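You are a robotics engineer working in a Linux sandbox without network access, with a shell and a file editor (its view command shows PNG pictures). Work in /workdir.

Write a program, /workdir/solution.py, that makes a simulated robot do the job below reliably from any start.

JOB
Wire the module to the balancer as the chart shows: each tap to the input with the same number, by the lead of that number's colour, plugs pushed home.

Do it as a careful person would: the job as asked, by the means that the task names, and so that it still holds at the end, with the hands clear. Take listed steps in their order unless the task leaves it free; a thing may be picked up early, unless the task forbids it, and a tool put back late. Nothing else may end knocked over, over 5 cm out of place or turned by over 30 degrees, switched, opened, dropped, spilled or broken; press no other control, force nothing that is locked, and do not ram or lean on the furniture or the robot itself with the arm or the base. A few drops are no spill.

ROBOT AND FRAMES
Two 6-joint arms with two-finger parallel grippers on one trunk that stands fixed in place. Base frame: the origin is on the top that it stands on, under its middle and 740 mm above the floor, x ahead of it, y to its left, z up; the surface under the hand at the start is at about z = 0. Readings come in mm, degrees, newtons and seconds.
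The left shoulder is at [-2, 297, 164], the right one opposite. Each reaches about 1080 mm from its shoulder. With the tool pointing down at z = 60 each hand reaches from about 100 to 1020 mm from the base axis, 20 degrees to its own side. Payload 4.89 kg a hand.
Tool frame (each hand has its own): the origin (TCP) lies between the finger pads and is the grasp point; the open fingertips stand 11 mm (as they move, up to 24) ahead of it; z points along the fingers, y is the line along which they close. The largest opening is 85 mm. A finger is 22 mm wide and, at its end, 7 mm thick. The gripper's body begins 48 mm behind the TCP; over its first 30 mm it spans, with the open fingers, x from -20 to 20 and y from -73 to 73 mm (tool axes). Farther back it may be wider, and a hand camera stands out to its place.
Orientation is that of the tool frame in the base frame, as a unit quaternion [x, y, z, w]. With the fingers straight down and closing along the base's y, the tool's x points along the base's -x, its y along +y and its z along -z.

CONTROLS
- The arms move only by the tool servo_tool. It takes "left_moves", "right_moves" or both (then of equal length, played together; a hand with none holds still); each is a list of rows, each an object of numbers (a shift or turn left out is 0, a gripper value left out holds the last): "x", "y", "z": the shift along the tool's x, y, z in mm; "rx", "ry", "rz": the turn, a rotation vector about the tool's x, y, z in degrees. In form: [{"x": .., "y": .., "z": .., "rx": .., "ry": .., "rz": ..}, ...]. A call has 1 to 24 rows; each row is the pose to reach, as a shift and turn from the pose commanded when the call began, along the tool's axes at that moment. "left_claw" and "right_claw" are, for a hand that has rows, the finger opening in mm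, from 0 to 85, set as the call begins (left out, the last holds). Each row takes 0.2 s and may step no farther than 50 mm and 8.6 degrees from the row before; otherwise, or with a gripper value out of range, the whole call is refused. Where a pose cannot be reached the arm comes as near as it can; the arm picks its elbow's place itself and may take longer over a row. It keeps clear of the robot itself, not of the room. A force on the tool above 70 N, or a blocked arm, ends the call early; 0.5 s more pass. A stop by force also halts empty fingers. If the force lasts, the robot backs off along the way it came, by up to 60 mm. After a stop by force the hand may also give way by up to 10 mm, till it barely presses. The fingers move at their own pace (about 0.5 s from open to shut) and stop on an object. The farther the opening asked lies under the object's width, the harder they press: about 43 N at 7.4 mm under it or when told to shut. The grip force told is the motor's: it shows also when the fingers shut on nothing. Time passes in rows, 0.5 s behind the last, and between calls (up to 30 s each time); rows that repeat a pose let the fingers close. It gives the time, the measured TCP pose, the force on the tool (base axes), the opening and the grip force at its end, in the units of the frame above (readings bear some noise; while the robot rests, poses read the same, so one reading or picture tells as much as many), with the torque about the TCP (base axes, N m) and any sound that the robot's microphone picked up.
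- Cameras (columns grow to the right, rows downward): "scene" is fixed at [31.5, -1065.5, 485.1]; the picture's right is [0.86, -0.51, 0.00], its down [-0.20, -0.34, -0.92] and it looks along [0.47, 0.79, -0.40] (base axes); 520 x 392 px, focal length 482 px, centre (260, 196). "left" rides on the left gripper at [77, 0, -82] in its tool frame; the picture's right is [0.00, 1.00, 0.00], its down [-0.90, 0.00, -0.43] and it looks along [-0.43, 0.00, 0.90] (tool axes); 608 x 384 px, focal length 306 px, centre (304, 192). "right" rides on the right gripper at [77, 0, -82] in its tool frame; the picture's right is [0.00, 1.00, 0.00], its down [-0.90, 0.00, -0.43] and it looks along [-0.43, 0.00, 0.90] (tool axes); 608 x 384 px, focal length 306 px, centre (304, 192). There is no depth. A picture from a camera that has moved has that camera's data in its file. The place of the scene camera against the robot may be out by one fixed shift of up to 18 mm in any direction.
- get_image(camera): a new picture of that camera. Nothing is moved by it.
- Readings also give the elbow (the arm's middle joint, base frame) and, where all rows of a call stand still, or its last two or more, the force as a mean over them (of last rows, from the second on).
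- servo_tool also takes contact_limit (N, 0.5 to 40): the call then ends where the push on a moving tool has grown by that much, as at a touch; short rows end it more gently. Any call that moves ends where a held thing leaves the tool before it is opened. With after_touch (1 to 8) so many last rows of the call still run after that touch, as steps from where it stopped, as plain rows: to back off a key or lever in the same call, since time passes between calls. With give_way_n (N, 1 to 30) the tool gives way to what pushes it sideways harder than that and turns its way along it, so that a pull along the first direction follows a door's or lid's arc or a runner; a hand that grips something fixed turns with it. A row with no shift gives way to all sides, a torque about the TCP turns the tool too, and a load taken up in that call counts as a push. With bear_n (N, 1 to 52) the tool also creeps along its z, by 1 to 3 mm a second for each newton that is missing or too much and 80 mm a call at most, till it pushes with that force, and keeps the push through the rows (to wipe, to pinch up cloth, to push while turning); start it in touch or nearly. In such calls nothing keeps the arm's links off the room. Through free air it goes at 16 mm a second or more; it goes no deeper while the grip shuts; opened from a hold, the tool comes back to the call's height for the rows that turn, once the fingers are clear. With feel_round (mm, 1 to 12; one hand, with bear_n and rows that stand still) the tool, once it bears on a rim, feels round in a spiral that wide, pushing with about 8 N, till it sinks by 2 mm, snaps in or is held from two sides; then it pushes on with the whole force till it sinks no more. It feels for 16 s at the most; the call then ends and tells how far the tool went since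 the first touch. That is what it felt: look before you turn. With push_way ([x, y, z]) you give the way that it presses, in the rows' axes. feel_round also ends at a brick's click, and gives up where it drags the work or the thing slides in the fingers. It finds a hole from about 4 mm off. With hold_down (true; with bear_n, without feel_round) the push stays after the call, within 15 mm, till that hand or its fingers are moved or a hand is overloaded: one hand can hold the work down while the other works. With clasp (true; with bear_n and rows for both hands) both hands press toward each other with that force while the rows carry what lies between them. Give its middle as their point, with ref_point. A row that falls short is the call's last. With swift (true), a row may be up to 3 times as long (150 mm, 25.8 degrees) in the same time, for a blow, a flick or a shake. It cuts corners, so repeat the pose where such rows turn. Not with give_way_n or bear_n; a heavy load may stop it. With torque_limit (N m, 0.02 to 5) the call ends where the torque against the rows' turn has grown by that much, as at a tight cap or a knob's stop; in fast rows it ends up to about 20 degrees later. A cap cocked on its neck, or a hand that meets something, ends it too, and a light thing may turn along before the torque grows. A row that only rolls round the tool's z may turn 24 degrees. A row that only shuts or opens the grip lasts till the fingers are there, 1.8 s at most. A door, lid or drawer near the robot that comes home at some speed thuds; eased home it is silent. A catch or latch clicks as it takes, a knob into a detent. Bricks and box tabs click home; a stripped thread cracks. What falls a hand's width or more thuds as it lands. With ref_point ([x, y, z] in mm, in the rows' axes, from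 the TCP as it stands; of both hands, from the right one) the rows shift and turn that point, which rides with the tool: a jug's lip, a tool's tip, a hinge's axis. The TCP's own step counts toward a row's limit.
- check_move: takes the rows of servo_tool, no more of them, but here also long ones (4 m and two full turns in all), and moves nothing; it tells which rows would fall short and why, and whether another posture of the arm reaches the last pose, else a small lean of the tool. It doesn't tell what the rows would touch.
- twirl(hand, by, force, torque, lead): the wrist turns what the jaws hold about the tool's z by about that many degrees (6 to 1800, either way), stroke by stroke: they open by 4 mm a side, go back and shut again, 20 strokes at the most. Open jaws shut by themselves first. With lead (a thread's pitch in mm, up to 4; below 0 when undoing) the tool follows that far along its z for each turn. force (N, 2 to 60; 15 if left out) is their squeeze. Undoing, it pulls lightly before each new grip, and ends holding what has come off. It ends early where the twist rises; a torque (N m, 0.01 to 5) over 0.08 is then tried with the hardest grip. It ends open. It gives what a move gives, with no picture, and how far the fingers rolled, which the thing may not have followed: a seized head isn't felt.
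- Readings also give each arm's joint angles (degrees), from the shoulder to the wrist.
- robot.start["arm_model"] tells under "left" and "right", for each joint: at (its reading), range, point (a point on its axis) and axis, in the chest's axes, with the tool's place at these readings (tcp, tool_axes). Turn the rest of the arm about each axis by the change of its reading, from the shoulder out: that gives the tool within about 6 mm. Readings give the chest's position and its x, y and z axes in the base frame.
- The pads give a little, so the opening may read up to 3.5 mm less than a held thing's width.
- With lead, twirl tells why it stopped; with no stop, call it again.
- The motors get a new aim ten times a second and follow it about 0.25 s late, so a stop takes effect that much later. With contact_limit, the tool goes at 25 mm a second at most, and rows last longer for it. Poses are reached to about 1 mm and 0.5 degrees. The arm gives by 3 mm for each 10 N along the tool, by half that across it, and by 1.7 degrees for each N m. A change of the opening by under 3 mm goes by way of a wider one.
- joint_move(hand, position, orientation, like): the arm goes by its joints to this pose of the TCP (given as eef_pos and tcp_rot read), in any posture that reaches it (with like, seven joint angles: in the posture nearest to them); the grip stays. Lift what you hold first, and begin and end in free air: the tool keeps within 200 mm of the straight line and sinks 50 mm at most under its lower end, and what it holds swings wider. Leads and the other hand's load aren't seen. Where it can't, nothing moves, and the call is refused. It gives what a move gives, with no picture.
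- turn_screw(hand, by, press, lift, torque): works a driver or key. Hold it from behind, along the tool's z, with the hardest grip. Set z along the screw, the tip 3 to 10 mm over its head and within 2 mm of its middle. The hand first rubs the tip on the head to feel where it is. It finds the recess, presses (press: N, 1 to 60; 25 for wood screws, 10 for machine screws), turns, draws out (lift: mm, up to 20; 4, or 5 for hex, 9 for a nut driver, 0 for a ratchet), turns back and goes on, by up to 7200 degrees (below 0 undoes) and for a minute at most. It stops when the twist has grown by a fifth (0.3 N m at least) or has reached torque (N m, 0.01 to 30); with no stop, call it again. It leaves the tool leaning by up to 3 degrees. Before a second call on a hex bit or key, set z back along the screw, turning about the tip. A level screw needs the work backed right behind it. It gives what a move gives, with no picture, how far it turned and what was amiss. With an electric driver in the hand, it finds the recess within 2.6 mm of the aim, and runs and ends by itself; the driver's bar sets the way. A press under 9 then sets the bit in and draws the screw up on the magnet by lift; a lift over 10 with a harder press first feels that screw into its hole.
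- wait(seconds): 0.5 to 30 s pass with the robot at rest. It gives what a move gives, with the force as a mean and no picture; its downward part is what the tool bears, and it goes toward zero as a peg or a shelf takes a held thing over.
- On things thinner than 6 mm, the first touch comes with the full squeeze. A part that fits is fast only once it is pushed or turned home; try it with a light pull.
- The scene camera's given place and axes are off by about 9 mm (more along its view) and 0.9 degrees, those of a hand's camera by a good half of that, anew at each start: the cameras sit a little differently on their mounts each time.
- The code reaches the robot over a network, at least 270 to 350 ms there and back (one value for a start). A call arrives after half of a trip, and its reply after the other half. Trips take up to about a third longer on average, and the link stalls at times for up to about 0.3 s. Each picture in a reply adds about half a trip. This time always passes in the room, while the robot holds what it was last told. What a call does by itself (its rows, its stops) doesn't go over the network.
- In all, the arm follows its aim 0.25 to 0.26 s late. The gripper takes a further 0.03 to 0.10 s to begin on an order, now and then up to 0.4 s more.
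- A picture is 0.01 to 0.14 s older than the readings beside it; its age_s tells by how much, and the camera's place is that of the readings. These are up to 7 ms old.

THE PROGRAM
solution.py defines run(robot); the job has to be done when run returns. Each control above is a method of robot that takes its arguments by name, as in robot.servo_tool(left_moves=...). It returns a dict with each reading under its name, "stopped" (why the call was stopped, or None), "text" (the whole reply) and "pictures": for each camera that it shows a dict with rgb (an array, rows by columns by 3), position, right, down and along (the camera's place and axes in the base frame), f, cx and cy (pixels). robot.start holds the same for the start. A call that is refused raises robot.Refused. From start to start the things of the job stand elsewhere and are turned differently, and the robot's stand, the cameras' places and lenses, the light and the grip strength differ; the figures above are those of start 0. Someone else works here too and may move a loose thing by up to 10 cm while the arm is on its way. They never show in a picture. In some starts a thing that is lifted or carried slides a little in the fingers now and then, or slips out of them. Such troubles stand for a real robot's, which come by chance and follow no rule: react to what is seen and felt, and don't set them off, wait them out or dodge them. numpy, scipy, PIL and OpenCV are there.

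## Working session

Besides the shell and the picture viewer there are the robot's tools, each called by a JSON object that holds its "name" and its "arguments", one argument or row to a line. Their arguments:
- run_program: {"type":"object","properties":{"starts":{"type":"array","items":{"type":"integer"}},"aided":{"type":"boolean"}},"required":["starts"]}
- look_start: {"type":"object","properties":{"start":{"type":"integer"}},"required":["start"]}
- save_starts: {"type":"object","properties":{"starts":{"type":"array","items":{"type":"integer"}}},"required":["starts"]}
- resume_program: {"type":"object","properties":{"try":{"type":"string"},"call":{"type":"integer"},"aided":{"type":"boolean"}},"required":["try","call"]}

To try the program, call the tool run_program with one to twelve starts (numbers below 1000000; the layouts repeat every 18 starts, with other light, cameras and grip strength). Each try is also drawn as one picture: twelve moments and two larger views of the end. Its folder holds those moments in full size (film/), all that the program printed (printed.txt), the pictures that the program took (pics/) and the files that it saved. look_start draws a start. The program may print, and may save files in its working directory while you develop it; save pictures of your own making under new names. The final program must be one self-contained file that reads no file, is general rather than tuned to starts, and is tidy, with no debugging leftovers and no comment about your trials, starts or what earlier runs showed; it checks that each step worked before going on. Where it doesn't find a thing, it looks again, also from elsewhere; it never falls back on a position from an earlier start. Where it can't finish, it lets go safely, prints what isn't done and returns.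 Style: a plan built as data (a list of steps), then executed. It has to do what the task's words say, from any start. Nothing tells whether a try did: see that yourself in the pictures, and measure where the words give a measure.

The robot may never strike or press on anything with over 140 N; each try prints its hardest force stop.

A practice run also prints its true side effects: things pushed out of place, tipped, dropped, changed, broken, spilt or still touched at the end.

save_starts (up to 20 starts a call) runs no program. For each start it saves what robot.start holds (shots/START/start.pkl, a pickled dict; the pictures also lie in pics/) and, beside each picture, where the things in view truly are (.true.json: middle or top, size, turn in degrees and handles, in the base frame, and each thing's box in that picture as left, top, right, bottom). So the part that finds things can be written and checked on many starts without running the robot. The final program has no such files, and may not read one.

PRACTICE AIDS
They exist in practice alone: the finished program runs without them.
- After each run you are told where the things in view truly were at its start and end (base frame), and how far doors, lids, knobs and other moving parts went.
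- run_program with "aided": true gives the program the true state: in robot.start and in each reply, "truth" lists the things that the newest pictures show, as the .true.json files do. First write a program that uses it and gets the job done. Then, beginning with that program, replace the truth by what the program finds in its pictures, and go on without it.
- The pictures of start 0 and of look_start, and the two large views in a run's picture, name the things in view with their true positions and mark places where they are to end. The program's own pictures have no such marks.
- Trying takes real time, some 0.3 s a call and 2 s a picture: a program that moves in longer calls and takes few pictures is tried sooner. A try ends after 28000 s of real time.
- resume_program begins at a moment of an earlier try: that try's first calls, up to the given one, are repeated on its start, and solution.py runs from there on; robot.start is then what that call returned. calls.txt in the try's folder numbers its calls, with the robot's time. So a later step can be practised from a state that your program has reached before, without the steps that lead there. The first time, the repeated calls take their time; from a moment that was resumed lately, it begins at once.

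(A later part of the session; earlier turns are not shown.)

```bash
cd /workdir; cat src/p5_*.py
```

```text
# ---------------------------------------------------------------- the bench

CHART_WIDTH, CHART_LEAN, STRIPE_PITCH = 423.0, 30.0, 49.0
LABEL_BEHIND, LABEL_SIZE = 45.0, (23.0, 200.0)
Socket = namedtuple("Socket", "box number")


def on_floor(place):
    return pose([place[0], place[1], 0], turn(UP, np.degrees(place[2])))


def nearest_hand(point):
    """The hand that is best placed to work at this point."""
    return min(HANDS, key=lambda hand: abs(distance(point[:2], SHOULDER[:2] * [1, -SIDE[hand]]) - 470))


class Bench:
    """What stands on the bench, and the pictures that tell of it."""

    def __init__(self, rig):
        self.rig = rig
        self.rows, self.tables, self.chart, self.plugged = {}, {}, None, {}
        unexplored = [Box(pose([450, 0, 60]), [500, 1400, 130]), Box(pose([800, 0, 120]), [300, 1000, 260])]
        rig.furnish(unexplored, unexplored)

    def look(self, hand, T=None):
        if T is not None:
            self.rig.travel(hand, T)
        view = self.rig.picture(hand)
        if self.tables:
            plugs = [Box(self.seated(socket), [18, 17, 32], (colour,)) for socket, colour in self.plugged.items()]
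            interpret(view, self.things() + plugs, self.tables[hand])
        return view

    def try_looks(self, hand, poses):
        """Pictures from those of the poses that the hand can get to."""
        views = []
        for T in poses:
            try:
                views.append(self.look(hand, T))
            except Trouble:
                continue
        return views

    def sockets(self, name):
        return socket_places(self.rows[name], SOCKET_TOP[name])

    def seated(self, socket, yaw=0.0, row=None):
        """The pose of a plug that is home in this socket; at yaw 0 its boot points to the other box."""
        row = self.rows[socket.box] if row is None else row
        yaw += np.degrees(row[2]) + 180 * (socket.box == "balancer")
        return pose(socket_places(row, SOCKET_TOP[socket.box])[socket.number] + UP * BODY[2], turn(UP, yaw) @ DOWN)

    def strips(self):
        base = on_floor(self.rows["balancer"])
        return [Box(base @ pose([x, y, 12]), [42, 168, 24]) for x in (-15, 205) for y in (-280, 280)]

    def holes(self):
        return np.vstack([carry(strip.T, [[0, y, 12] for y in (-63, -21, 21, 63)]) for strip in self.strips()])

    def things(self):
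        """Boxes for all that stands on the bench."""
        module, base = on_floor(self.rows["module"]), on_floor(self.rows["balancer"])
        things = [Box(module @ pose([14, 0, 50]), [102, 256, 100], ("black", "yellow", "blue", "white")),
                  Box(base @ pose([-5, 0, 27.5]), [80, 278, 55], ("white",))]
        things += self.strips() + [Box(base @ pose([2, y, 2]), [22, 22, 5], ("white", "black")) for y in (-153, 153)]
        things += [Box(base @ pose([590, 0, 30]), [90, 2000, 60], COLOURS),
                   Box(base @ pose([200, 800, 0]), [2000, 80, 2], COLOURS)]
        if self.chart is not None:
            things += [Box(self.board() @ pose([0, 150, -20]), [CHART_WIDTH + 6, 306, 44], COLOURS),
                       Box(self.chart @ pose([110, 0, 5]), [190, CHART_WIDTH + 10, 10], COLOURS)]
        return things

    def board(self):
        """The chart's face: x to the reader's right, y up the board, from the middle of its lower edge."""
        return self.chart @ pose(axes=turn([0, 1, 0], CHART_LEAN) @ frame([-1, 0, 0], np.array([0.0, -1.0, 0.0])))

    def furnish(self):
        module, base = on_floor(self.rows["module"]), on_floor(self.rows["balancer"])
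        solids = self.things() + [Box(base @ pose([200, 885, 500]), [3000, 200, 1400])]
        if self.chart is None:
            solids.append(Box(base @ pose([430, 0, 130]), [280, 600, 260]))
        self.rig.furnish(solids, [Box(base, [3000, 3000, 100]), Box(base @ pose([95, 0, 0]), [290, 760, 140]),
                                  Box(base @ pose([50, 0, 0]), [200, 300, 240]),
                                  Box(module @ pose([-20, 0, 0]), [190, 290, 310])])

    def side_looks(self, side):
        x, y = self.rows["balancer"][:2]
        return [looking(np.array([x + dx, y + side * 290, 390]), lean) for dx, lean in ((70, 0), (260, 8))]

    def find_boxes(self):
        """Find both rows of sockets and calibrate the cameras on them."""
        rig, views = self.rig, []
        rig.travel("left", PARKING["left"][0])
        for eye in ([420, -20, 590], [380, -160, 520], [380, 120, 520]):
            views += self.try_looks("right", [looking(np.array(eye, float))])
            self.rows = {name: find_row(views, name) for name in SOCKET_TOP}
            if all(row is not None for row in self.rows.values()):
                break
        else:
            raise Trouble("the module and the balancer were not found")
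        self.furnish()
        middle = np.append((self.rows["module"][:2] + self.rows["balancer"][:2]) / 2, 0)
        for hand in HANDS[::-1]:
            side = SIDE[hand]
            poses = [looking(middle + [0, side * 110, 290], 18, -side * 90), looking(middle + [50, 0, 390]),
                     looking(middle + [0, -side * 70, 290], 22, side * 90), looking(middle + [-90, 0, 270], 25)]
            rig.park(OTHER[hand], poses)
            views += self.try_looks(hand, poses + self.side_looks(side))
        mounts, self.rows, misfit = calibrate(views, self.rows)
        if misfit > 0.8:
            raise Trouble("the cameras could not be calibrated")
        rig.adopt(mounts)
        for hand in HANDS:
            rig.mat[hand] = np.median([view.mat for view in views if view.hand == hand], axis=0)
            self.tables[hand] = paint_table(rig.mat[hand])
        self.furnish()

    def row_seen(self, view, box):
        """The row of sockets as the rings in this picture place it, or None if they are not near where they were."""
        row, places = self.rows[box], rings_on_level(view, SOCKET_TOP[box])[1]
        apart = np.linalg.norm(places[:, None] - self.sockets(box), axis=2)
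        near = apart.min(axis=1) < 7
        if not near.any():
            return None
        return least_squares(lambda new: np.append((socket_places(new, SOCKET_TOP[box])[apart.argmin(axis=1)[near]] - places[near]),
                                                   20 * (new[2] - row[2])), row, loss="soft_l1", f_scale=0.4).x

    def label_seen(self, view):
        """The module's row of sockets as its yellow label in this picture places it, or None."""
        image = (view.rgb + 1.0) * MAT_PAINT / view.mat
        yellow = (image[..., 1] > 1.8 * image[..., 2]) & (image[..., 0] > 0.7) & (image[..., 0] < 1.45 * image[..., 1])
        yellow = cv2.morphologyEx(cv2.morphologyEx(yellow.astype(np.uint8), cv2.MORPH_CLOSE, np.ones((9, 9), np.uint8)),
                                  cv2.MORPH_OPEN, np.ones((13, 13), np.uint8))
        places = view.on_level(np.argwhere(yellow)[:, ::-1].astype(float), SOCKET_TOP["module"])[:, :2]
        places = places[np.linalg.norm(places - self.rows["module"][:2], axis=1) < 240]
        if len(places) < 100:
            return None
        corners = cv2.boxPoints(cv2.minAreaRect(places.astype(np.float32))).astype(float)
        short, long = sorted(corners[[1, 3]] - corners[0], key=np.linalg.norm)
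        if abs(np.linalg.norm(long) - LABEL_SIZE[1]) > 14 or np.linalg.norm(short) > LABEL_SIZE[0] + 12:
            return None
        yaw = np.arctan(-long[0] / long[1])
        return np.append(corners.mean(axis=0) - LABEL_BEHIND * np.array([np.cos(yaw), np.sin(yaw)]), yaw)

    def find_module_again(self):
        """Look whether the module has been moved, and take note of where it is."""
        x, y = self.rows["module"][:2]
        free = [hand for hand in sorted(HANDS, key=lambda hand: hand != nearest_hand([x, y])) if hand not in self.rig.loads]
        for hand, (ahead, aside, lean) in itertools.product(free, ((50, 0, 0), (40, 110, 0), (110, 190, -8))):
            for view in self.try_looks(hand, [looking(np.array([x + ahead, y + SIDE[hand] * aside, 430]), lean)]):
                row = self.label_seen(view)
                if row is not None:
                    if np.abs((row - self.rows["module"]) * [1, 1, 100]).max() > 4:
                        self.rows["module"] = row
                        self.follow_module([view])
                    return

    def follow_module(self, views):
        """Keep track of the module by its rings.  False if the pictures show none where they were."""
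        rows = [row for row in (self.row_seen(view, "module") for view in views) if row is not None]
        if rows:
            self.rows["module"] = rows[0]
        self.furnish()
        return bool(rows)

    def free_places(self, views, colour, here, load, hand, shunned):
        """Bare spots on the mat, not far from here, with room round them for the hands; the best first."""
        x, y = self.rows["balancer"][:2]
        grid = np.mgrid[-140:340:4, -640:640:4, 3:4].reshape(3, 120, 320).transpose(1, 2, 0) + [x, y, 0]
        others = [k for name, k in PAINT_INDEX.items() if name != colour]
        seen = np.array([view.sees(grid) for view in views])
        covered = [view.sample(cv2.blur(view.shares[..., others].sum(axis=2, dtype=np.uint8), (3, 3)), view.project(grid)) > 150
                   for view in views]
        bare = seen.any(axis=0) & ~(seen & covered).any(axis=0)
        room = np.min([solid.gap(grid) * (1 if solid.corners()[:, 2].max() < 30 else 0.55) for solid in self.rig.solids], axis=0)
        merit = np.minimum(4 * ndimage.distance_transform_edt(bare), 45) + np.minimum(1.5 * room, 80)
        merit -= 0.06 * np.linalg.norm(grid - here, axis=2) + np.maximum(170 - np.abs(grid[..., 1] - y), 0)
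        for place in shunned:
            merit -= 0.6 * np.maximum(60 - np.linalg.norm(grid - place, axis=2), 0)
        if load.anchor is not None:
            merit -= np.maximum(np.linalg.norm(grid - load.anchor, axis=2) - LEASH + 50, 0)
        for h in HANDS:
            reach = np.linalg.norm(grid[..., :2] - SHOULDER[:2] * [1, -SIDE[h]], axis=2)
            merit -= (200 if h == hand else 40) * (reach < 280) + (200 if h == hand else 10) * (reach > 780)
        for _ in range(12):
            place = grid.reshape(-1, 3)[merit.argmax()]
            merit[np.linalg.norm(grid - place, axis=2) < 45] = -np.inf
            yield place

    def chart_place(self, view):
        """The pose of the middle of the chart's lower edge, from the corners of its white margin, or None."""
        image = (view.rgb + 1.0) * MAT_PAINT / view.mat
        plain = (np.abs(image[..., 0] / image[..., 2] - 1.02) < 0.14) & (image.sum(axis=2) > 2.4)
        plain = cv2.morphologyEx(plain.astype(np.uint8), cv2.MORPH_OPEN, np.ones((13, 13), np.uint8))
        places = view.on_level(np.argwhere(plain)[:, ::-1].astype(float), 0)
        ahead = places[:, :2] - self.rows["balancer"][:2]
        places = places[(ahead[:, 0] > 255) & (np.abs(ahead[:, 1]) < 420) & view.sees(places, -3)]
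        if len(places) == 0:
            return None
        left, right = (places[np.argmin(places[:, 0] + k * places[:, 1])] for k in (-0.5, 0.5))
        if abs(distance(left, right) - CHART_WIDTH) > 14:
            return None
        return on_floor([*(left + right)[:2] / 2, np.arctan2(right[0] - left[0], left[1] - right[1])])

    def read_chart(self):
        """Find the chart and give the colours of its stripes, number 1 first."""
        x, y = self.rows["balancer"][:2]
        hand = "left" if y > 0 else "right"
        for shift, lean in (([200, 0, 480], 34), ([230, 60, 430], 34), ([230, -60, 430], 34), ([140, 0, 520], 38)):
            for view in self.try_looks(hand, [looking(np.add([x, y, 0.0], shift), lean)]):
                self.chart = self.chart_place(view)
                if self.chart is None:
                    continue
                stripes = [[[(k - 3.5) * STRIPE_PITCH, up, 0] for up in range(122, 196, 4)] for k in range(8)]
                rgb = view.sample(view.rgb, view.project(carry(self.board(), np.array(stripes))))
                likely = paint_likelihoods(self.tables[hand], rgb)[..., :8] + 1e-9
                shares = (likely / likely.sum(axis=2, keepdims=True)).mean(axis=1)
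                numbers, colours = linear_sum_assignment(-shares)
                if np.sort(shares[numbers, colours])[1] > 0.35:
                    self.furnish()
                    return [COLOURS[k] for k in colours]
        raise Trouble("the chart could not be read")

    def spots(self, views, colour, least=1):
        """Places where the pictures show a lump of this colour as thick as a plug, the surest first."""
        maps, lines = [], []
        for view in views:
            scale = view.f / max(view.eye[2] - 20, 100) * -view.T[2, 2]
            blurred = cv2.GaussianBlur(evidence(view, colour), (0, 0), 3.6 * scale)
            peaks = (blurred > 0.1) & (blurred == ndimage.maximum_filter(blurred, int(14 * scale) | 1))
            pixels = np.argwhere(peaks)[np.argsort(-blurred[peaks])[:12], ::-1].astype(float)
            maps.append(blurred)
            lines += [view.on_level(pixels[:, None], np.arange(7.0, 125, 4)[:, None])]
        points = np.concatenate(lines)
        seen = np.array([view.sees(points, 8) for view in views])
        values = np.array([view.sample(blurred, view.project(points)) for view, blurred in zip(views, maps)])
        gaps = np.min([points[..., 2]] + [thing.gap(points) for thing in self.rig.solids], axis=0)
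        scores = (values * seen).sum(axis=0) / (seen.sum(axis=0) + 0.4) - 0.001 * points[..., 2]
        scores[(gaps < 3) | (gaps > 36) | (seen.sum(axis=0) < min(len(views) - 1, least))] = -1
        scores[np.hypot(points[..., 0] - SHOULDER[0], np.abs(points[..., 1]) + SHOULDER[1]) < 84] = -1
        found = []
        for k in np.argsort(-scores.max(axis=1)):
            point, score = points[k, scores[k].argmax()], scores[k].max()
            if score > 0.12 and all(distance(point, other) > 26 for other, _ in found):
                found.append((point, score))
        return found

    def standing_spots(self, views, colour):
        """Places where the pictures show a plug of this colour that stands in a hole of a strip."""
        found, maps = [], [cv2.blur(evidence(view, colour), (5, 5)) for view in views]
        for point in self.holes() + UP * BODY[2]:
            back = point + UP * BODY[2]
            showing = [view for view, own in zip(views, maps) if view.sees(back) and view.sample(own, view.project(back)) > -0.2]
            if showing:
                poses = np.array([pose(point, turn(UP, yaw) @ DOWN) for yaw in range(0, 360, 20)])
                score, ideal = np.sum([Patch(view, colour, point).score(poses, 1.1) for view in showing], axis=0)
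                if (score / (ideal + 100)).max() > 0.28:
                    found.append(point)
        return found

    def near_look(self, hand, point, wish, reach=185.0):
        """A picture of the point from near by; wish rates the directions of sight."""
        rig = self.rig
        leans = [np.eye(3)] + [turn(axis, by) for axis in ([1, 0, 0], [0, 1, 0]) for by in (-42, -22, 22, 42)]
        sights = [CAMERA_IN_TOOL[:3, :3] @ unit([x, y, 1]) for x in (-0.55, 0, 0.55) for y in (-0.35, 0.02)]
        axes = np.array([turn(UP, yaw) @ lean @ DOWN for yaw in range(0, 360, 45) for lean in leans])
        ways = np.concatenate([axes @ sight for sight in sights])
        poses = np.tile(np.eye(4), (len(ways), 1, 1))
        poses[:, :3, :3] = np.tile(axes, (len(sights), 1, 1))
        poses[:, :3, 3] = point - reach * ways - poses[:, :3, :3] @ CAMERA_IN_TOOL[:3, 3]
        merit = wish(ways) - 0.08 * np.abs(solve_arm(hand, poses)[0] - solve_arm(hand, rig.aim[hand])[0]).max(axis=1)
        for offset in ([0, 0, 0], [12, 0, 0], [-12, 0, 0], [0, 12, 0], [0, -12, 0]):
            merit -= 9 * np.any([thing.hit(point + offset, -ways)[0] < reach for thing in self.things()], axis=0)
        other = rig.standing(OTHER[hand]) if OTHER[hand] in rig.loads else None
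        headroom = rig.headroom(hand, poses, 85)
        usable = (rig.gap(hand, poses, 85, 20, other) > 0) & (headroom > -25) & (ways[:, 2] < -0.2)
        for k in [k for k in np.argsort(-merit - 1.5 * np.minimum(headroom, 0)) if usable[k]][:4]:
            try:
                rig.travel(hand, poses[k], 85)
                return self.look(hand)
            except Trouble:
                continue
        raise Trouble(f"the {hand} hand cannot get a look")

    def close_look(self, point, earlier):
        """A picture of the point from a side that the earlier pictures lack."""
        def wish(ways):
            slant = np.degrees(np.arccos(-ways[:, 2]))
            apart = [np.degrees(np.arccos(np.clip(ways @ unit(point - view.eye), -1, 1))) for view in earlier]
            return np.minimum(np.min(apart, axis=0), 52) - np.maximum(slant - 40, 0) if earlier else -np.abs(slant - 22)

        hand = earlier[-1].hand if earlier else nearest_hand(point)
        for hand, reach in itertools.product((hand, OTHER[hand]), (185.0, 240.0)):
            try:
                return self.near_look(hand, point, wish, reach)
            except Trouble:
                continue
        raise Trouble("no hand can get a close look")
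```

```bash
cd /workdir; cat src/p6_*.py src/p7_*.py
```

```text
# ---------------------------------------------------------------- plugs

# A plug's frame: the origin is in the middle of its body, z runs along the pin and x along the lead's boot.
BODY = np.array([7.5, 6.5, 16.0])
PIN_LENGTH, PIN_TIP, BOOT_AT = 18.0, 34.0, 8.0
PIN_POINTS = np.array([[0, 0, z] for z in np.linspace(18, 32.5, 6)])
BOOT_POINTS = np.array([[x, 0, BOOT_AT] for x in np.linspace(9, 21.5, 6)])
OUTLINE = np.vstack([Box(np.eye(4), 2 * BODY - 1.4).corners(), [[17, 0, BOOT_AT], [0, 0, PIN_TIP]]])
LOOK_ALIKE_TURNS = [pose(axes=turn([1, 0, 0], flip) @ turn(UP, roll)) for flip in (0, 180) for roll in (0, 90, 180, 270)]


def body_samples():
    """Points on the three faces and nine edges that an eye on the plug's positive side sees, with axis and extent."""
    cells = [(np.arange(count) + 0.5) / count * 2 - 1 for count in (4, 4, 8)]
    faces, edges = [], []
    for axis in range(3):
        grid = list(itertools.product(*(cells[k] if k != axis else [1] for k in range(3))))
        area = 4 * BODY.prod() / BODY[axis] / len(grid)
        faces += [(*np.multiply(point, BODY - 0.3), axis, area) for point in grid]
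        for signs in ((1, 1), (1, -1), (-1, 1)):
            length = 1.7 * BODY[axis] / len(cells[axis]) * (0.5 if signs == (1, 1) else 1)
            edges += [(*np.insert(np.array(signs, float), axis, 0.85 * t) * (BODY - 0.45), axis, length) for t in cells[axis]]
    return np.array(faces), np.array(edges)


FACE_SAMPLES, EDGE_SAMPLES = body_samples()


class Patch:
    """The part of a view round a point, made ready for scoring poses of a plug of one colour."""

    SIZE, SCALE, DIRECTIONS = 240, 2.0, 12

    def __init__(self, view, colour, point):
        self.view = view
        self.zoom = self.SCALE * view.depth(point) / view.f
        self.origin = self.SIZE / 2 - self.zoom * view.project(point)
        warp = np.column_stack([np.eye(2) * self.zoom, self.origin])

        def cut(image, outside=0.0, flags=cv2.INTER_LINEAR):
            return cv2.warpAffine(image.astype(np.float32), warp, (self.SIZE,) * 2, flags=flags, borderValue=outside)

        self.known_depth = cut(np.minimum(view.known_depth, 1e4), flags=cv2.INTER_NEAREST)
        red, green, blue = np.log(cut(view.rgb * (MAT_PAINT / view.mat), tuple(MAT_PAINT)) + 0.04).transpose(2, 0, 1)
        gold = np.clip(((red + green) / 2 - blue - 0.05) / 0.5, 0, 1) * np.exp(-np.maximum(np.abs(red - green - 0.15) - 0.15, 0) * 6)
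        regions = [cut(evidence(view, colour)), gold]
        self.regions = {blur: [cv2.GaussianBlur(region, (0, 0), blur * self.SCALE * k) for region, k in zip(regions, (1, 0.55))]
                        for blur in (2.4, 1.1)}
        light = cv2.GaussianBlur(cut(np.log(view.rgb + 20.0), (4.5,) * 3), (0, 0), 0.6 * self.SCALE)
        across, down = (cv2.Sobel(light, -1, *order) * (self.SCALE / 8) for order in ((1, 0), (0, 1)))
        angles = np.arange(self.DIRECTIONS) * np.pi / self.DIRECTIONS
        slopes = np.array([np.linalg.norm(np.cos(a) * down - np.sin(a) * across, axis=2) for a in angles], np.float32)
        slopes = np.maximum(slopes - np.roll(slopes, self.DIRECTIONS // 2, axis=0), 0)
        self.edges = (slopes / (slopes + 0.07)).reshape(-1, self.SIZE)

    def score(self, poses, blur, pin=1.0):
        """How well each pose fits, and what a perfect fit would get; both in square mm of the plug's outline."""
        view = self.view
        eye = np.einsum("nji,nj->ni", poses[:, :3, :3], view.eye - poses[:, :3, 3])
        toward, signs = unit(eye), np.where(eye < 0, -1.0, 1.0)[:, None]
        facing, across = np.abs(toward), np.sqrt(np.maximum(1 - toward ** 2, 0))
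        stalks = np.vstack([PIN_POINTS, BOOT_POINTS])
        local = np.concatenate([FACE_SAMPLES[:, :3] * signs, stalks + 0 * signs, EDGE_SAMPLES[:, :3] * signs], axis=1)
        axes = poses[:, :3, :3].transpose(0, 2, 1) @ view.T[:3, :3]
        middle = ((poses[:, :3, 3] - view.eye) @ view.T[:3, :3])[:, None]
        camera = (local @ axes + middle).astype(np.float32)
        pixels = camera[..., :2] / camera[..., 2:] * np.float32(view.f * self.zoom)
        pixels += (view.middle * self.zoom + self.origin).astype(np.float32)
        seen = camera[..., 2] < cv2.remap(self.known_depth, pixels, None, cv2.INTER_NEAREST) + 3

        steps, spread = -stalks / (toward[:, None] + 1e-9), BODY / (facing[:, None] + 1e-9)
        enter, leave = (steps - spread).max(axis=2), (steps + spread).min(axis=2)
        free = enter > leave
        free[:, :6] |= leave[:, :6] < 0
        face_axis, edge_axis = FACE_SAMPLES[:, 3].astype(int), EDGE_SAMPLES[:, 3].astype(int)
        weights = np.concatenate([FACE_SAMPLES[:, 4] * facing[:, face_axis],
                                  free * np.repeat(across[:, [2, 0]] * [30 * pin, 20], 6, axis=1),
                                  2.6 * EDGE_SAMPLES[:, 4] * across[:, edge_axis]], axis=1) * seen

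        slant = axes[..., :2] - middle[..., :2] * axes[..., 2:] / middle[..., 2:]
        direction = np.round(np.arctan2(slant[..., 1], slant[..., 0]) * self.DIRECTIONS / np.pi) % self.DIRECTIONS
        n = len(FACE_SAMPLES)
        pixels[:, n + 12:, 1] += direction[:, edge_axis] * self.SIZE
        own, gold = self.regions[blur]
        values = np.concatenate([cv2.remap(image, np.ascontiguousarray(part), None, cv2.INTER_LINEAR) for image, part in
                                 zip((own, gold, own, self.edges), np.split(pixels, [n, n + 6, n + 12], axis=1))], axis=1)
        along = unit(slant[:, 2]).astype(np.float32)[:, None] * self.SCALE
        aside = along[..., ::-1] * np.float32([1, -1])
        flanks = [cv2.remap(gold, pixels[:, n:n + 6] + k * aside, None, cv2.INTER_LINEAR) for k in (-3.3, -1, 1, 3.3)]
        cap = cv2.remap(gold, pixels[:, n + 5:n + 6] + along * np.float32([[0], [2.8]]), None, cv2.INTER_LINEAR)
        values[:, n:n + 6] = 0.4 * (values[:, n:n + 6] + flanks[1] + flanks[2]) - 0.5 * (flanks[0] + flanks[3]) - 0.2
        values[:, n + 5] += 1.5 * (cap[:, 0] - cap[:, 1]) - 0.7
        values[:, n + 12:] -= 0.15
        return (values * weights).sum(axis=1), 0.75 * weights.sum(axis=1)


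def climb(score, poses, spreads, tries, random):
    """Improve each pose by random steps.  Gives the poses and their scores, best first."""
    best = score(poses)
    for spread in spreads:
        children = jiggled(np.repeat(poses, tries, axis=0), spread, random).reshape(len(poses), tries, 4, 4)
        scores = score(children.reshape(-1, 4, 4)).reshape(len(poses), tries)
        better = scores.max(axis=1) > best
        poses = np.where(better[:, None, None], children[np.arange(len(poses)), scores.argmax(axis=1)], poses)
        best = np.maximum(best, scores.max(axis=1))
    order = np.argsort(-best)
    return poses[order], best[order]


def shrinking(first, last, count, shape=(1, 1, 1, 4, 4, 7)):
    return np.outer(np.geomspace(first, last, count), shape)


Fit = namedtuple("Fit", "T quality lead")


def fit_plug(views, colour, point, things, holes):
    """The pose of the plug near the point, how well it fits (1 is perfect), and its lead over any other pose."""
    random = np.random.default_rng(1)
    patches = [Patch(view, colour, point) for view in views]
    things = [thing for thing in things if thing.gap(point) < 45]
    holes = holes[np.linalg.norm(holes - point, axis=1) < 50]

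    def score(poses, blur=1.1):
        outline = OUTLINE @ poses[:, :3, :3].transpose(0, 2, 1) + poses[:, None, :3, 3]
        gaps = np.min([outline[..., 2]] + [thing.gap(outline) for thing in things], axis=0)
        for hole in holes:
            gaps[np.linalg.norm(outline[:, -1, :2] - hole[:2], axis=1) < 3, -1] = 0
        sunk = np.maximum(-gaps - 0.8, 0).sum(axis=1)
        return sum(patch.score(poses, blur)[0] for patch in patches) - 6 * len(patches) * sunk

    def rough(poses):
        return score(poses, 2.4)

    poses = np.tile(np.eye(4), (2500, 1, 1))
    poses[:, :3, :3] = Rotation.from_quat(random.normal(size=(2500, 4))).as_matrix()
    poses[:, :3, 3] = point + random.normal(size=(2500, 3)) * 4.5
    upright = [pose(hole + UP * BODY[2], turn(UP, yaw) @ DOWN) for hole in holes for yaw in range(0, 360, 45)]
    poses = np.concatenate([poses[np.argsort(-rough(poses))[:24]], np.reshape(upright, (-1, 4, 4))])
    poses, _ = climb(rough, poses, shrinking(4, 1.5, 6), 10, random)
    poses = np.array([T @ change for T in poses[:3] for change in LOOK_ALIKE_TURNS] + list(poses[3:8]))
    poses, _ = climb(score, poses, shrinking(2.2, 0.7, 7), 12, random)
    poses = np.array([poses[0] @ change for change in LOOK_ALIKE_TURNS] + list(poses[1:4]))
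    poses, scores = climb(score, poses, shrinking(1.2, 0.3, 9), 20, random)
    (T, *_), (best, *_) = climb(score, poses[:2], shrinking(0.6, 0.15, 8), 60, random)
    ideal = sum(patch.score(T[None], 1.1)[1][0] for patch in patches) + 150
    rival = max([s for other, s in zip(poses, scores) if angle_between(other, T) > 45], default=0)
    return Fit(T, best / ideal, (best - rival) / ideal)


PINCHED = {"pin": np.array([[0, 0, 19], [0, 0, 33]]), "top": np.array([[-7, 0, -14], [7, 0, -14], [0, 0, 8]])}


def fit_held(views, colour, tool, grip, kind):
    """The pose of a held plug in the tool's frame, starting from the grip as last known, and how well it fits."""
    random = np.random.default_rng(1)
    patches = [Patch(view, colour, carry(tool @ grip, [0, 0, 9])) for view in views]
    pinched, pin = carry(grip, PINCHED[kind]).mean(axis=0), 8.0 if kind == "top" else 1.0

    def score(grips, blur=1.1):
        points = PINCHED[kind] @ grips[:, :3, :3].transpose(0, 2, 1) + grips[:, None, :3, 3]
        strain = 12 * (points[..., 1] ** 2).sum(axis=1) + 3 * np.linalg.norm(points.mean(axis=1) - pinched, axis=1)
        strain += 0.5 * angle_between(grips, grip)
        return sum(patch.score(tool @ grips, blur, pin)[0] for patch in patches) - pin * strain

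    rolls = range(-165, 181, 15) if kind == "pin" else [0]
    grips = np.array([pose(pinched + [x, 0, z], turn([0, 1, 0], pitch)) @ pose(-pinched) @ grip @ pose(axes=turn(UP, roll))
                      for pitch in range(-48, 49, 8) for roll in rolls for x, z in ((0, 0), (-4, 0), (4, 0), (0, 4), (0, 9))])
    shape = (1, 1, 1, 3, 3, 6) if kind == "pin" else (1, 0.4, 1, 1, 4, 1)
    grips = np.concatenate([grip[None], grips[np.argsort(-score(grips, 2.4))[:9]]])
    grips, _ = climb(score, grips, shrinking(2, 0.5, 8, shape), 20, random)
    (best, *_), _ = climb(score, grips[:2], shrinking(0.6, 0.12, 9, shape), 60, random)
    found, ideal = np.sum([patch.score((tool @ best)[None], 1.1, pin) for patch in patches], axis=0)[:, 0]
    return best, found / (ideal + 100)


# ---------------------------------------------------------------- grasps

TIP = fingertip(0)
WIDTHS = {"top": (11.3, 14.0), "pin": (2.6, 5.2), "body": (10.5, 19.0), "lead": (0.7, 7.5)}
Grasp = namedtuple("Grasp", "merit kind hand T opening")


def clutter(views, T, colour, reach):
    """Points on leads and other plugs within reach of this plug, and which of them have its colour."""
    shape = (reach + 1, reach + 1, reach // 3 + 15)
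    corner = np.array([T[0, 3] - reach, T[1, 3] - reach, max(T[2, 3] - shape[2], 2)])
    cells = np.indices(shape, np.int16).reshape(3, -1).T
    parts = [Box(T, 2 * BODY + 2), Box(T @ pose([0, 0, 25]), [6, 6, 21])]
    for view in views:
        painted = view.shares[..., :BACKDROP].max(axis=2) > 50
        cells = np.vstack([some[view.sample(painted, view.project(corner + 2 * some)) | ~view.sees(corner + 2 * some, 0)]
                           for some in np.array_split(cells, len(cells) // 50000 + 1)])
    alive, votes = np.ones((len(cells), 8), bool), np.zeros((len(cells), 8), np.int8)
    for view in views:
        points = corner + 2 * cells
        shares = view.shares[..., :8].copy()
        shares[..., PAINT_INDEX["yellow"]] += view.shares[..., PAINT_INDEX["gold"]]
        shares = cv2.morphologyEx(shares, cv2.MORPH_OPEN, np.ones((3, 3), np.uint8))
        pixels = view.project(points)
        body, pin = (part.hit(view.eye, points - view.eye)[0] for part in parts)
        seen = view.sees(points, 0) & (np.minimum(body, pin) > 1)
        alive &= ~seen[:, None] | (view.sample(shares, pixels) > 100)
        telling = np.tile(seen[:, None], 8)
        telling[:, PAINT_INDEX["white"]] &= np.isinf(view.sample(view.known_depth, pixels))
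        telling[:, PAINT_INDEX["yellow"]] &= np.isinf(pin)
        telling[:, PAINT_INDEX[colour]] &= np.isinf(body)
        cells, alive, votes = (a[alive.any(axis=1)] for a in (cells, alive, votes + telling))
    points = corner + 2.0 * cells
    alive &= (votes >= 2) & (np.min([part.gap(points) for part in parts], axis=0) > 2)[:, None]
    for flags in alive.T:
        grid = np.zeros(shape, bool)
        grid[tuple(cells[flags].T)] = True
        lumps = ndimage.label(grid, np.ones((3, 3, 3)))[0][tuple(cells[flags].T)]
        flags[flags] = np.bincount(lumps)[lumps] >= 16
    return points[alive.any(axis=1)], alive[alive.any(axis=1), PAINT_INDEX[colour]]


def reaching(point, z, x, depth):
    """The tool pose whose fingertips reach this far past the point."""
    return pose(point + (depth - TIP) * unit(z), frame(z, x))


def top_grips(pitches=(0,), depths=(24,)):
    """Grips from behind on the narrow sides of the body, as tool poses in the plug's frame."""
    return [reaching(np.array([0, 0, depth - 11 * abs(np.sin(np.radians(pitch))) - BODY[2]]), turn([0, 1, 0], pitch) @ UP,
                     np.array([side, 0.0, 0.0]), 0) for side in (-1, 1) for pitch in pitches for depth in depths]


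def off_the_mat(tool, opening):
    """The tool pose, drawn back as far as it takes for the fingertips to clear the mat, and how far that is."""
    lowest = carry(tool, finger_points(opening))[:, 2].min()
    by = max(0.9 - lowest, 0) / max(-tool[2, 2], 0.1)
    return backed(tool, by), by


def grasp_options(T, lead, leaning):
    """Ways to take a plug, as (kind, tool pose, opening, cost); lead holds points on its lead."""
    pin, options = T[:3, 2], []
    for grip in top_grips((0, -16, 16, -32, 32), (24, 18, 14)):
        cost = 2.5 * (grip[0, 0] > 0) + 5 * abs(grip[0, 2]) + 0.2 * abs(grip[2, 3] + 16)
        options += [("top", T @ grip, opening, cost + 0.2 * (23 - opening)) for opening in (23, 19)]
    if abs(pin[2]) < 0.8:
        square, upright = frame(pin, -UP)[:, 0], np.degrees(np.arcsin(pin[2]))
        for roll, pitch in itertools.product((0, -12, 12, -25, 25, -40, 40), (0, upright, -14, 14, -28, 28)):
            z = turn(pin, roll) @ turn(np.cross(pin, square), pitch) @ square
            for along, depth, opening in itertools.product((29, 31, 33), (3.5, 7), (17, 11)):
                tool, _ = off_the_mat(reaching(carry(T, [0, 0, along]), z, -pin, depth), opening)
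                held = carry(inverse(tool) @ T, PIN_POINTS)
                hold = np.sort(np.minimum(TIP - held[:, 2], 5) * (np.abs(held[:, 0]) < 11.5))[-4:]
                if hold.min() > 1.6:
                    options.append(("pin", tool, opening, 6 + 0.04 * abs(pitch) + 0.5 * (along - 29) - 0.8 * hold.mean()
                                    + 0.25 * (17 - opening)))
    for axis, along, side, lean in itertools.product((0, 1), (0, -9), (-1, 1), (0, -30, 30)):
        if abs(T[2, axis]) < 0.6 and (axis, along) != (0, 0):
            z = turn(T[:3, axis], lean) @ frame(T[:3, axis], -UP)[:, 0]
            tool, by = off_the_mat(reaching(carry(T, [0, 0, along]), z, side * np.cross(T[:3, axis], z), 5), 25)
            options += [("body", backed(tool, more), 25, 11 + 0.3 * (by + more)) for more in (0, 3) if by + more < 6]
    boot = carry(T, [17, 0, BOOT_AT])
    leans = [-UP] + [turn(UP, yaw) @ turn([0, 1, 0], 28) @ -UP for yaw in range(0, 360, 90) if leaning]
    _, firsts = np.unique(lead // 9, axis=0, return_index=True)
    for point in lead[firsts]:
        near = lead[np.linalg.norm(lead - point, axis=1) < 9]
        if len(near) >= 10:
            point = near.mean(axis=0)
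            _, extent, (way, *_) = np.linalg.svd(near - point, full_matrices=False)
            if extent[1] < 0.55 * extent[0]:
                for side, z, (depth, opening) in itertools.product((-1, 1), leans, ((9, 19), (7, 13), (3, 13))):
                    if abs(z @ way) < 0.8:
                        tool, by = off_the_mat(reaching(point, z, side * way, depth), opening)
                        cost = 12.5 + 0.06 * distance(point, boot) - 0.3 * (depth - by) - 0.1 * (opening - 13)
                        options.append(("lead", tool, opening, cost))
    return options


@functools.cache
def finger_points(opening):
    """Points on the outside of both fingers (tool frame)."""
    cells = np.array(list(itertools.product((-1, 0, 1), (-1, 1), (-0.3, 0.3, 0.7, 1))))
    points = np.vstack([middle + cells * size / 2 for middle, size in list(finger_blocks(opening))[:2]])
    return np.vstack([points, points * [1, -1, 1]])


def rank_grasps(rig, T, points, own, leaning):
    """The grasps of this plug that the hands can make, the best first; points lie on what is in the way."""
    things = [solid for solid in rig.solids if solid.gap(T[:3, 3]) < 200]
    plug = carry(T, np.vstack([np.mgrid[-1:1.1:0.5, -1:1.1:0.5, -1:1.1:0.25].reshape(3, -1).T * BODY, BOOT_POINTS[:4]]))
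    options, rated = grasp_options(T, points[own], leaning), []
    apart = ~own | (Box(T @ pose([12, 0, BOOT_AT]), [16, 4, 4]).gap(points) > 5)
    points, own = points[apart], own[apart]
    for kind, tool, opening, cost in options:
        slant = np.degrees(np.arccos(np.clip(-tool[2, 2], -1, 1)))
        fingers = carry(tool, finger_points(opening))
        room = min([thing.gap(fingers).min() for thing in things] + [9])
        if slant > 52 or fingers[:, 2].min() < 0.6 or room < 0.8:
            continue
        back = inverse(tool)
        if kind in ("pin", "lead"):
            body = carry(back, plug)
            if min(hand_gap(body, 4).min(), hand_gap(body, opening).min()) < 1.2:
                continue
        local = carry(back, points)
        local, same = (a[(np.abs(local[:, 0]) < 19) & (local[:, 2] < TIP + 4)] for a in (local, own))
        if kind == "lead":
            local = local[~same | (np.abs(local[:, 1]) > 5)]
        gaps = np.sort(np.append(hand_gap(local, opening), [9] * 5))
        caught = (np.abs(local[:, 0]) < 11.5) & (np.abs(local[:, 1]) < opening / 2) & (local[:, 2] < TIP - 0.5)
        merit = np.clip(gaps[4], 0, 3) + 1.2 * min(room, 3) - cost - 0.07 * slant
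        merit -= 7 * min(np.sum(gaps < 0) / 25, 1.5) + 13 * min(caught.sum() / 16, 1)
        rated.append((merit, kind, tool, opening))
    rated = sorted(rated, key=lambda option: -option[0])
    grasps = []
    for hand, kind in itertools.product(HANDS, WIDTHS):
        best = [option for option in rated if option[1] == kind][:300 if leaning else 80]
        if best:
            tools = np.array([option[2] for option in best])
            clear = np.all([rig.gap(hand, tools @ pose([0, 0, -by]), 20, -1) > 0 for by in (0, 25, 60)], axis=0)
            far = 0.004 * distance(T[:3, 3], SHOULDER * [1, -SIDE[hand], 0])
            grasps += [Grasp(merit - far, kind, hand, tool, opening)
                       for (merit, _, tool, opening), ok in zip(best, clear) if ok]
    return sorted(grasps, key=lambda grasp: -grasp.merit)
```

```bash
cd /workdir; cat src/p8_*.py
```

```text
# ---------------------------------------------------------------- handling

PUSH_LIMIT, HOVER, RELEASE, WELCOME = 22.0, 48.0, 20.5, 30.0


class Handler:
    """Takes, passes, carries and seats one plug at a time."""

    def __init__(self, rig, bench):
        self.rig, self.bench = rig, bench
        self.hand = self.kind = self.colour = self.grip = None

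    def plug(self):
        return self.rig.at[self.hand] @ self.grip

    def hang(self):
        """How much lead there is between the fingers and the plug."""
        return distance(self.grip[:3, 3], UP * TIP) if self.kind == "lead" else 0.0

    def seating(self, hand, grip, socket):
        """The yaw at which this hand can seat a plug that it holds like this, and the cost; None if there is none."""
        for yaw, cost in ((0, 0), (-12, 1), (12, 1), (180, 6), (168, 7), (192, 7)):
            tool = self.bench.seated(socket, yaw) @ inverse(grip)
            if self.rig.gap(hand, [tool, shifted(tool, UP * (HOVER + PIN_LENGTH))], RELEASE, 1).min() > 0:
                return yaw, cost
        return None

    def shut(self, hand, kind):
        low, high = WIDTHS[kind]
        return low < self.rig.claw(hand, 0) < high

    def holds(self):
        low, high = WIDTHS[self.kind]
        return max(low - 0.5, 0.5) < self.rig.opening[self.hand] < high + 1

    def check_hold(self):
        if not self.holds():
            raise Trouble(f"the plug slipped in the {self.hand} hand")

    def approach(self, hand, goal, slack):
        """Move in along the fingers, gently.  False if something was in the way."""
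        rig = self.rig
        if rig.settle(hand, backed(goal, 16), 0.8, 7):
            for _ in range(2):
                short = (goal[:3, 3] - rig.at[hand][:3, 3]) @ goal[:3, 2]
                if short < 0.6 or not rig.line(hand, backed(rig.aim[hand], -short), 3.5, contact_limit=6):
                    break
        return distance(rig.at[hand][:3, 3], goal[:3, 3]) < slack

    def withdraw(self, hand, opening, by=55):
        self.rig.claw(hand, opening)
        self.rig.line(hand, backed(self.rig.aim[hand], by), 25)

    def take(self, grasp, T, colour, anchor):
        """Pick the plug up; anchor is where the other end of its lead is held fast, if it is."""
        rig, hand = self.rig, grasp.hand
        rig.park(OTHER[hand], [grasp.T, backed(grasp.T, 48)])
        rig.travel(hand, backed(grasp.T, 48), grasp.opening)
        if not self.approach(hand, grasp.T, 3.5 if grasp.kind == "pin" else 6):
            self.withdraw(hand, grasp.opening)
            raise Trouble("the fingers met something on the way in")
        tool = rig.at[hand]
        if not self.shut(hand, grasp.kind):
            width = rig.opening[hand]
            self.withdraw(hand, max(grasp.opening, width + 5))
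            raise Trouble(f"the fingers shut to {width} mm")
        self.hand, self.kind, self.colour = hand, grasp.kind, colour
        self.grip = self.centred(inverse(tool) @ T, grasp.kind)
        rig.loads[hand] = Load(np.clip(self.hang(), 25, 60), anchor, LEASH - 0.5 * self.hang())
        out = -T[:3, 2] if T[2, 2] < -0.9 and self.kind == "top" else UP
        risen = rig.line(hand, shifted(rig.aim[hand], 32 * out), 8, contact_limit=PUSH_LIMIT)
        self.check_hold()
        if not risen and rig.stopped:
            raise Trouble("the plug does not come up")

    @staticmethod
    def centred(grip, kind):
        """The grip once the pads have squared the plug up between them."""
        if kind not in PINCHED:
            return grip
        middle = PINCHED[kind].mean(axis=0)
        x = np.cross([0, np.sign(grip[1, 1]), 0], grip[:3, 2]) if kind == "top" else grip[:3, 0]
        axes = frame(grip[:3, 2] * [1, 0, 1], x)
        return pose(carry(grip, middle) * [1, 0, 1] - axes @ middle, axes)

    def carry_to(self, goal):
        self.rig.travel(self.hand, goal)
        self.check_hold()

    def measure(self, views):
        """Find anew how the plug sits in the fingers."""
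        grip, quality = fit_held(views, self.colour, self.rig.at[self.hand], self.grip, self.kind)
        if quality < 0.2 and self.kind == "pin":
            raise Trouble("the plug is not seen in the hand")
        if quality > 0.1:
            self.grip = grip

    def tow(self, stuck, side):
        """Walk the held plug outward, so that the lead drags its other plug from where it is stuck into the open."""
        x, y = self.bench.rows["balancer"][:2]
        places = np.mgrid[-100:451:50, 250:701:50, 110:111].reshape(3, -1).T * [1, side, 1] + [x, y, 0]
        dragged = places + unit(stuck - places) * np.minimum(np.linalg.norm(stuck - places, axis=1), LEASH)[:, None]
        order = np.argsort(np.linalg.norm(dragged - [x + 95, y + side * 280, 0], axis=1))
        for place, yaw in itertools.product(places[order[:40]], (0, -45, 45)):
            with contextlib.suppress(NoWay):
                return self.carry_to(pose(place, turn(UP, yaw) @ self.rig.aim[self.hand][:3, :3]))

    def receiving_grips(self, hand, socket):
        """The grips from behind (tool in the plug's frame) with which this hand can seat the plug, with their costs."""
        ways = [(grip, self.seating(hand, inverse(grip), socket)) for grip in top_grips()]
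        return [(grip, way[1] + 2.0 * (grip[0, 0] > 0)) for grip, way in ways if way is not None]

    @staticmethod
    def fitting(grips, giver, tool, T, spare):
        """Those of the receiving grips that leave the two hands this much room while the giver holds the plug at T."""
        giving = posture(giver, tool, 22)
        return [(grip, cost) for grip, cost in grips if hands_gap(giving, posture(OTHER[giver], T @ grip, WELCOME))[0] > spare]

    def meetings(self, socket):
        """Poses of the plug in the air at which the other hand can take it over, the best first."""
        rig, giver, taker = self.rig, self.hand, OTHER[self.hand]
        target, here, anchor = self.bench.seated(socket)[:3, 3], self.plug()[:3, 3], rig.loads[giver].anchor
        x, y = self.bench.rows["balancer"][:2]
        upright = frame(UP, self.grip[2, :3]).T
        axes = np.array([frame(turn(UP, 90 * SIDE[giver] + heading) @ turn([0, 1, 0], slope) @ [1, 0, 0], -UP) @ upright
                         for heading in range(-60, 61, 20) for slope in (35, 45, 55)])
        places = np.mgrid[20:171:75, -300:301:60, 140:231:45].reshape(3, -1).T + [x, y, 0]
        cost = np.linalg.norm(places - here, axis=1) + np.linalg.norm(places - target, axis=1) + 0.6 * places[:, 2]
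        cost += 2 * np.maximum((places[:, 1] - target[1]) * np.sign(target[1] - here[1]), 0)
        usable = np.min([space.gap(places) for space in rig.loose], axis=0) > 55
        if anchor is not None:
            usable &= np.linalg.norm(places - anchor, axis=1) < LEASH - 45
        found, grips = [], self.fitting(self.receiving_grips(taker, socket), giver, rig.at[giver], self.plug(), 0)
        for k in [k for k in np.argsort(cost) if usable[k] and grips]:
            poses = np.array([pose(places[k], turned) for turned in axes])
            tools = poses @ inverse(self.grip)
            giving, leaving = posture(giver, tools, 22), rig.gap(giver, tools @ pose([0, 0, -70]), 22)
            gaps = np.minimum(rig.gap(giver, tools, 22, 15), leaving)
            swing = np.abs(giving.joints[:, 5] - rig.standing(giver).joints[0, 5])
            for grip, extra in grips:
                room = np.min([gaps] + [rig.gap(taker, poses @ backed(grip, by), WELCOME, 15, giving) for by in (0, 75)], axis=0)
                costs = cost[k] + 40 * extra + 0.2 * swing + 100 * np.abs(poses[:, 2, 2] + 0.707) - 8 * np.minimum(room, 12)
                found += [(costs[n], poses[n], grip) for n in np.argsort(costs) if room[n] > 0][:1]
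            if len(found) >= 12:
                break
        return [option[1:] for option in sorted(found, key=lambda option: option[0])]

    def hand_over(self, socket):
        """Pass the plug, held by its pin, to the other hand, which takes it from behind."""
        tried = []
        for _ in range(6):
            for meeting, grip in self.meetings(socket):
                if all(distance(meeting[:3, 3], place) > 1 for place in tried):
                    tried.append(meeting[:3, 3])
                    with contextlib.suppress(NoWay):
                        self.carry_to(meeting @ inverse(self.grip))
                        return self.receive(socket, grip)
                    break
        raise Trouble("the plug could not be handed over")

    def receive(self, socket, grip):
        rig, bench, giver, taker = self.rig, self.bench, self.hand, OTHER[self.hand]
        views = [bench.look(giver)]
        for _ in range(3):
            standby = backed(self.plug() @ grip, 70)
            rig.travel(taker, standby, WELCOME)
            views.append(bench.look(taker))
            self.measure(views)
            grips = [(cost + 0.05 * angle_between(self.plug() @ way, standby), way)
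                     for way, cost in self.receiving_grips(taker, socket)
                     if rig.gap(taker, [self.plug() @ backed(way, by) for by in (0, 35, 70)], WELCOME, 5, rig.standing(giver)).min() > -3]
            if not grips:
                raise NoWay("the other hand cannot reach the plug")
            grip = min(grips, key=lambda option: option[0])[1]
            if angle_between(self.plug() @ grip, standby) < 20:
                break
        T = self.plug()
        rig.line(taker, backed(T @ grip, 40), 20)
        reached, tool = self.approach(taker, T @ grip, 5), rig.at[taker]
        if not (reached and self.shut(taker, "top")):
            self.withdraw(taker, WELCOME, 70)
            self.check_hold()
            raise NoWay("the other hand did not get hold of the plug")
        self.hand, self.kind, self.grip = taker, "top", self.centred(inverse(tool) @ T, "top")
        rig.loads[taker] = rig.loads.pop(giver)
        self.withdraw(giver, 22, 70)
        self.check_hold()

    def inspect(self, socket):
        """Measure the grip, with the hand's own camera and from the side.  Gives the row of sockets as seen, or None."""
        bench, T = self.bench, self.plug()
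        views = [bench.look(self.hand)]
        with contextlib.suppress(Trouble):
            views.append(bench.near_look(OTHER[self.hand], carry(T, [0, 0, 25]),
                                         lambda ways: 80 * np.minimum(np.abs(ways @ T[:3, 1]), 0.78), 200.0))
        rows = [bench.row_seen(view, socket.box) for view in views]
        row = next((row for row in rows if row is not None), None)
        for view, own in zip(views, rows):
            if own is not None:
                view.move(bench.seated(socket, 0, row)[:3, 3] - bench.seated(socket, 0, own)[:3, 3])
        self.measure(views)
        if socket.box == "module" and not bench.follow_module(views):
            bench.find_module_again()
        return row

    def insert(self, socket):
        """Carry the plug, held from behind, to its socket and push it home."""
        rig, bench, hand = self.rig, self.bench, self.hand
        for _ in range(4):
            way = self.seating(hand, self.grip, socket)
            if way is None:
                raise Trouble(f"the {hand} hand cannot reach the socket")
            tool = bench.seated(socket, way[0]) @ inverse(self.grip)
            rig.park(OTHER[hand], [tool, shifted(tool, UP * 80)])
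            self.carry_to(shifted(tool, UP * (HOVER + PIN_LENGTH)))
            home = bench.seated(socket, way[0], self.inspect(socket))
            if distance(home[:2, 3], self.plug()[:2, 3]) > 25:
                continue
            snaps, pops = rig.times_heard("snap"), rig.times_heard("pop")
            if self.push_in(home):
                self.let_go(RELEASE)
                if rig.times_heard("snap") > snaps and rig.times_heard("pop") == pops or self.press(socket):
                    return
                raise Trouble("the plug did not stay in its socket")
            rig.line(hand, shifted(rig.aim[hand], UP * (home[2, 3] + HOVER + PIN_LENGTH - self.plug()[2, 3])), 10)
            self.check_hold()
        raise Trouble("the plug does not go in")

    def push_in(self, home):
        """Lower the pin into the socket and push.  True if it is in, at least far enough to stand by itself."""
        rig, hand = self.rig, self.hand

        def short():
            return self.plug()[2, 3] - home[2, 3]

        tool = home @ inverse(self.grip)
        if rig.gap(hand, tool, RELEASE, -9, rig.standing(OTHER[hand]))[0] < 0:
            rig.park(OTHER[hand], [tool])
        if not rig.settle(hand, shifted(tool, UP * (PIN_LENGTH + 3.5)), 0.55, CARRY_LIMIT):
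            return False
        rig.line(hand, shifted(rig.aim[hand], UP * -11), 2, contact_limit=6)
        if short() > PIN_LENGTH - 4:
            rig.line(hand, shifted(rig.aim[hand], UP * 2))
            rig.play({hand: [rig.aim[hand]] * 2}, bear_n=16, feel_round=4, push_way=list(-rig.aim[hand][2, :3]))
        if 1 < short() < PIN_LENGTH - 4:
            rig.line(hand, shifted(rig.aim[hand], UP * -(short() + 9)), 3, contact_limit=PUSH_LIMIT)
        self.check_hold()
        return short() < 9

    def press(self, socket):
        """Push on the back of the plug in this socket with shut fingers.  True if there is one and it is home."""
        rig, home = self.rig, self.bench.seated(socket)
        for hand, side in itertools.product(sorted(HANDS, key=lambda hand: hand != nearest_hand(home[:3, 3])), (-1, 1)):
            tool = reaching(carry(home, -UP * BODY[2]), -UP, side * home[:3, 0], 0)
            if rig.gap(hand, [tool, backed(tool, 40)], 0, 1).min() > 0:
                snaps = rig.times_heard("snap")
                rig.park(OTHER[hand], [tool, backed(tool, 40)])
                rig.travel(hand, backed(tool, 40), 0)
                rig.settle(hand, backed(tool, 18), 1.2, PUSH_LIMIT)
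                for limit in (PUSH_LIMIT, 34):
                    rig.line(hand, backed(tool, -0.5 * limit), 3, contact_limit=limit)
                    height = rig.at[hand][2, 3] - tool[2, 3]
                    if height < 1.8:
                        break
                rig.line(hand, backed(tool, 50), 25)
                return -3.5 < height < 5 or rig.times_heard("snap") > snaps
        raise Trouble("no hand can press the plug")

    def let_go(self, opening):
        hand, self.hand = self.hand, None
        del self.rig.loads[hand]
        self.withdraw(hand, opening)

    def put_down(self, place, toward):
        """Lay the held plug on the mat at this place, with its lead running toward that point if the arm allows."""
        rig, hand, hang = self.rig, self.hand, self.hang()
        axes = rig.aim[hand][:3, :3]
        if self.kind == "top":
            axes = turn(np.cross(UP, self.plug()[:3, 0]) @ axes[:, 1] * axes[:, 1], 35) @ axes
        points = np.vstack([finger_points(25)] + [carry(self.grip, OUTLINE)] * (self.kind != "lead"))
        height = 3 + 5 * (self.kind == "lead") - (points @ axes[2]).min()
        options = []
        for yaw in range(-150, 181, 30):
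            turned = turn(UP, yaw) @ axes
            run = unit(turned @ (UP * TIP - self.grip[:3, 3] if hang else self.grip[:3, 0]) * [1, 1, 0])
            tool = pose((place - turned @ self.grip[:3, 3]) * [1, 1, 0] + UP * height, turned)
            above = shifted(tool, UP * max(70, hang + 20) - run * max(hang - 45, 0))
            if rig.gap(hand, [tool, above], 25, 2).min() > 0:
                options.append((0.005 * abs(yaw) - run @ unit((toward - place) * [1, 1, 0]), tool, above))
        for _, tool, above in sorted(options, key=lambda option: option[0]):
            with contextlib.suppress(NoWay):
                rig.park(OTHER[hand], [tool, above])
                self.carry_to(above)
                rig.line(hand, tool, 5, contact_limit=6)
                return self.let_go(25)
        raise NoWay("there is no way to lay the plug down")

    def give_up(self):
        """Lower whatever is held till it rests on something, and let it go."""
        rig, hand = self.rig, self.hand
        if rig.opening[hand] > 0.5:
            way = [shifted(rig.aim[hand], UP * -by) for by in range(0, 300, 5)]
            way = list(itertools.takewhile(lambda T: rig.gap(hand, T, 25, 6, rig.standing(OTHER[hand]))[0] > 0, way))
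            if way:
                rig.play({hand: way}, contact_limit=5)
        self.let_go(25)
```

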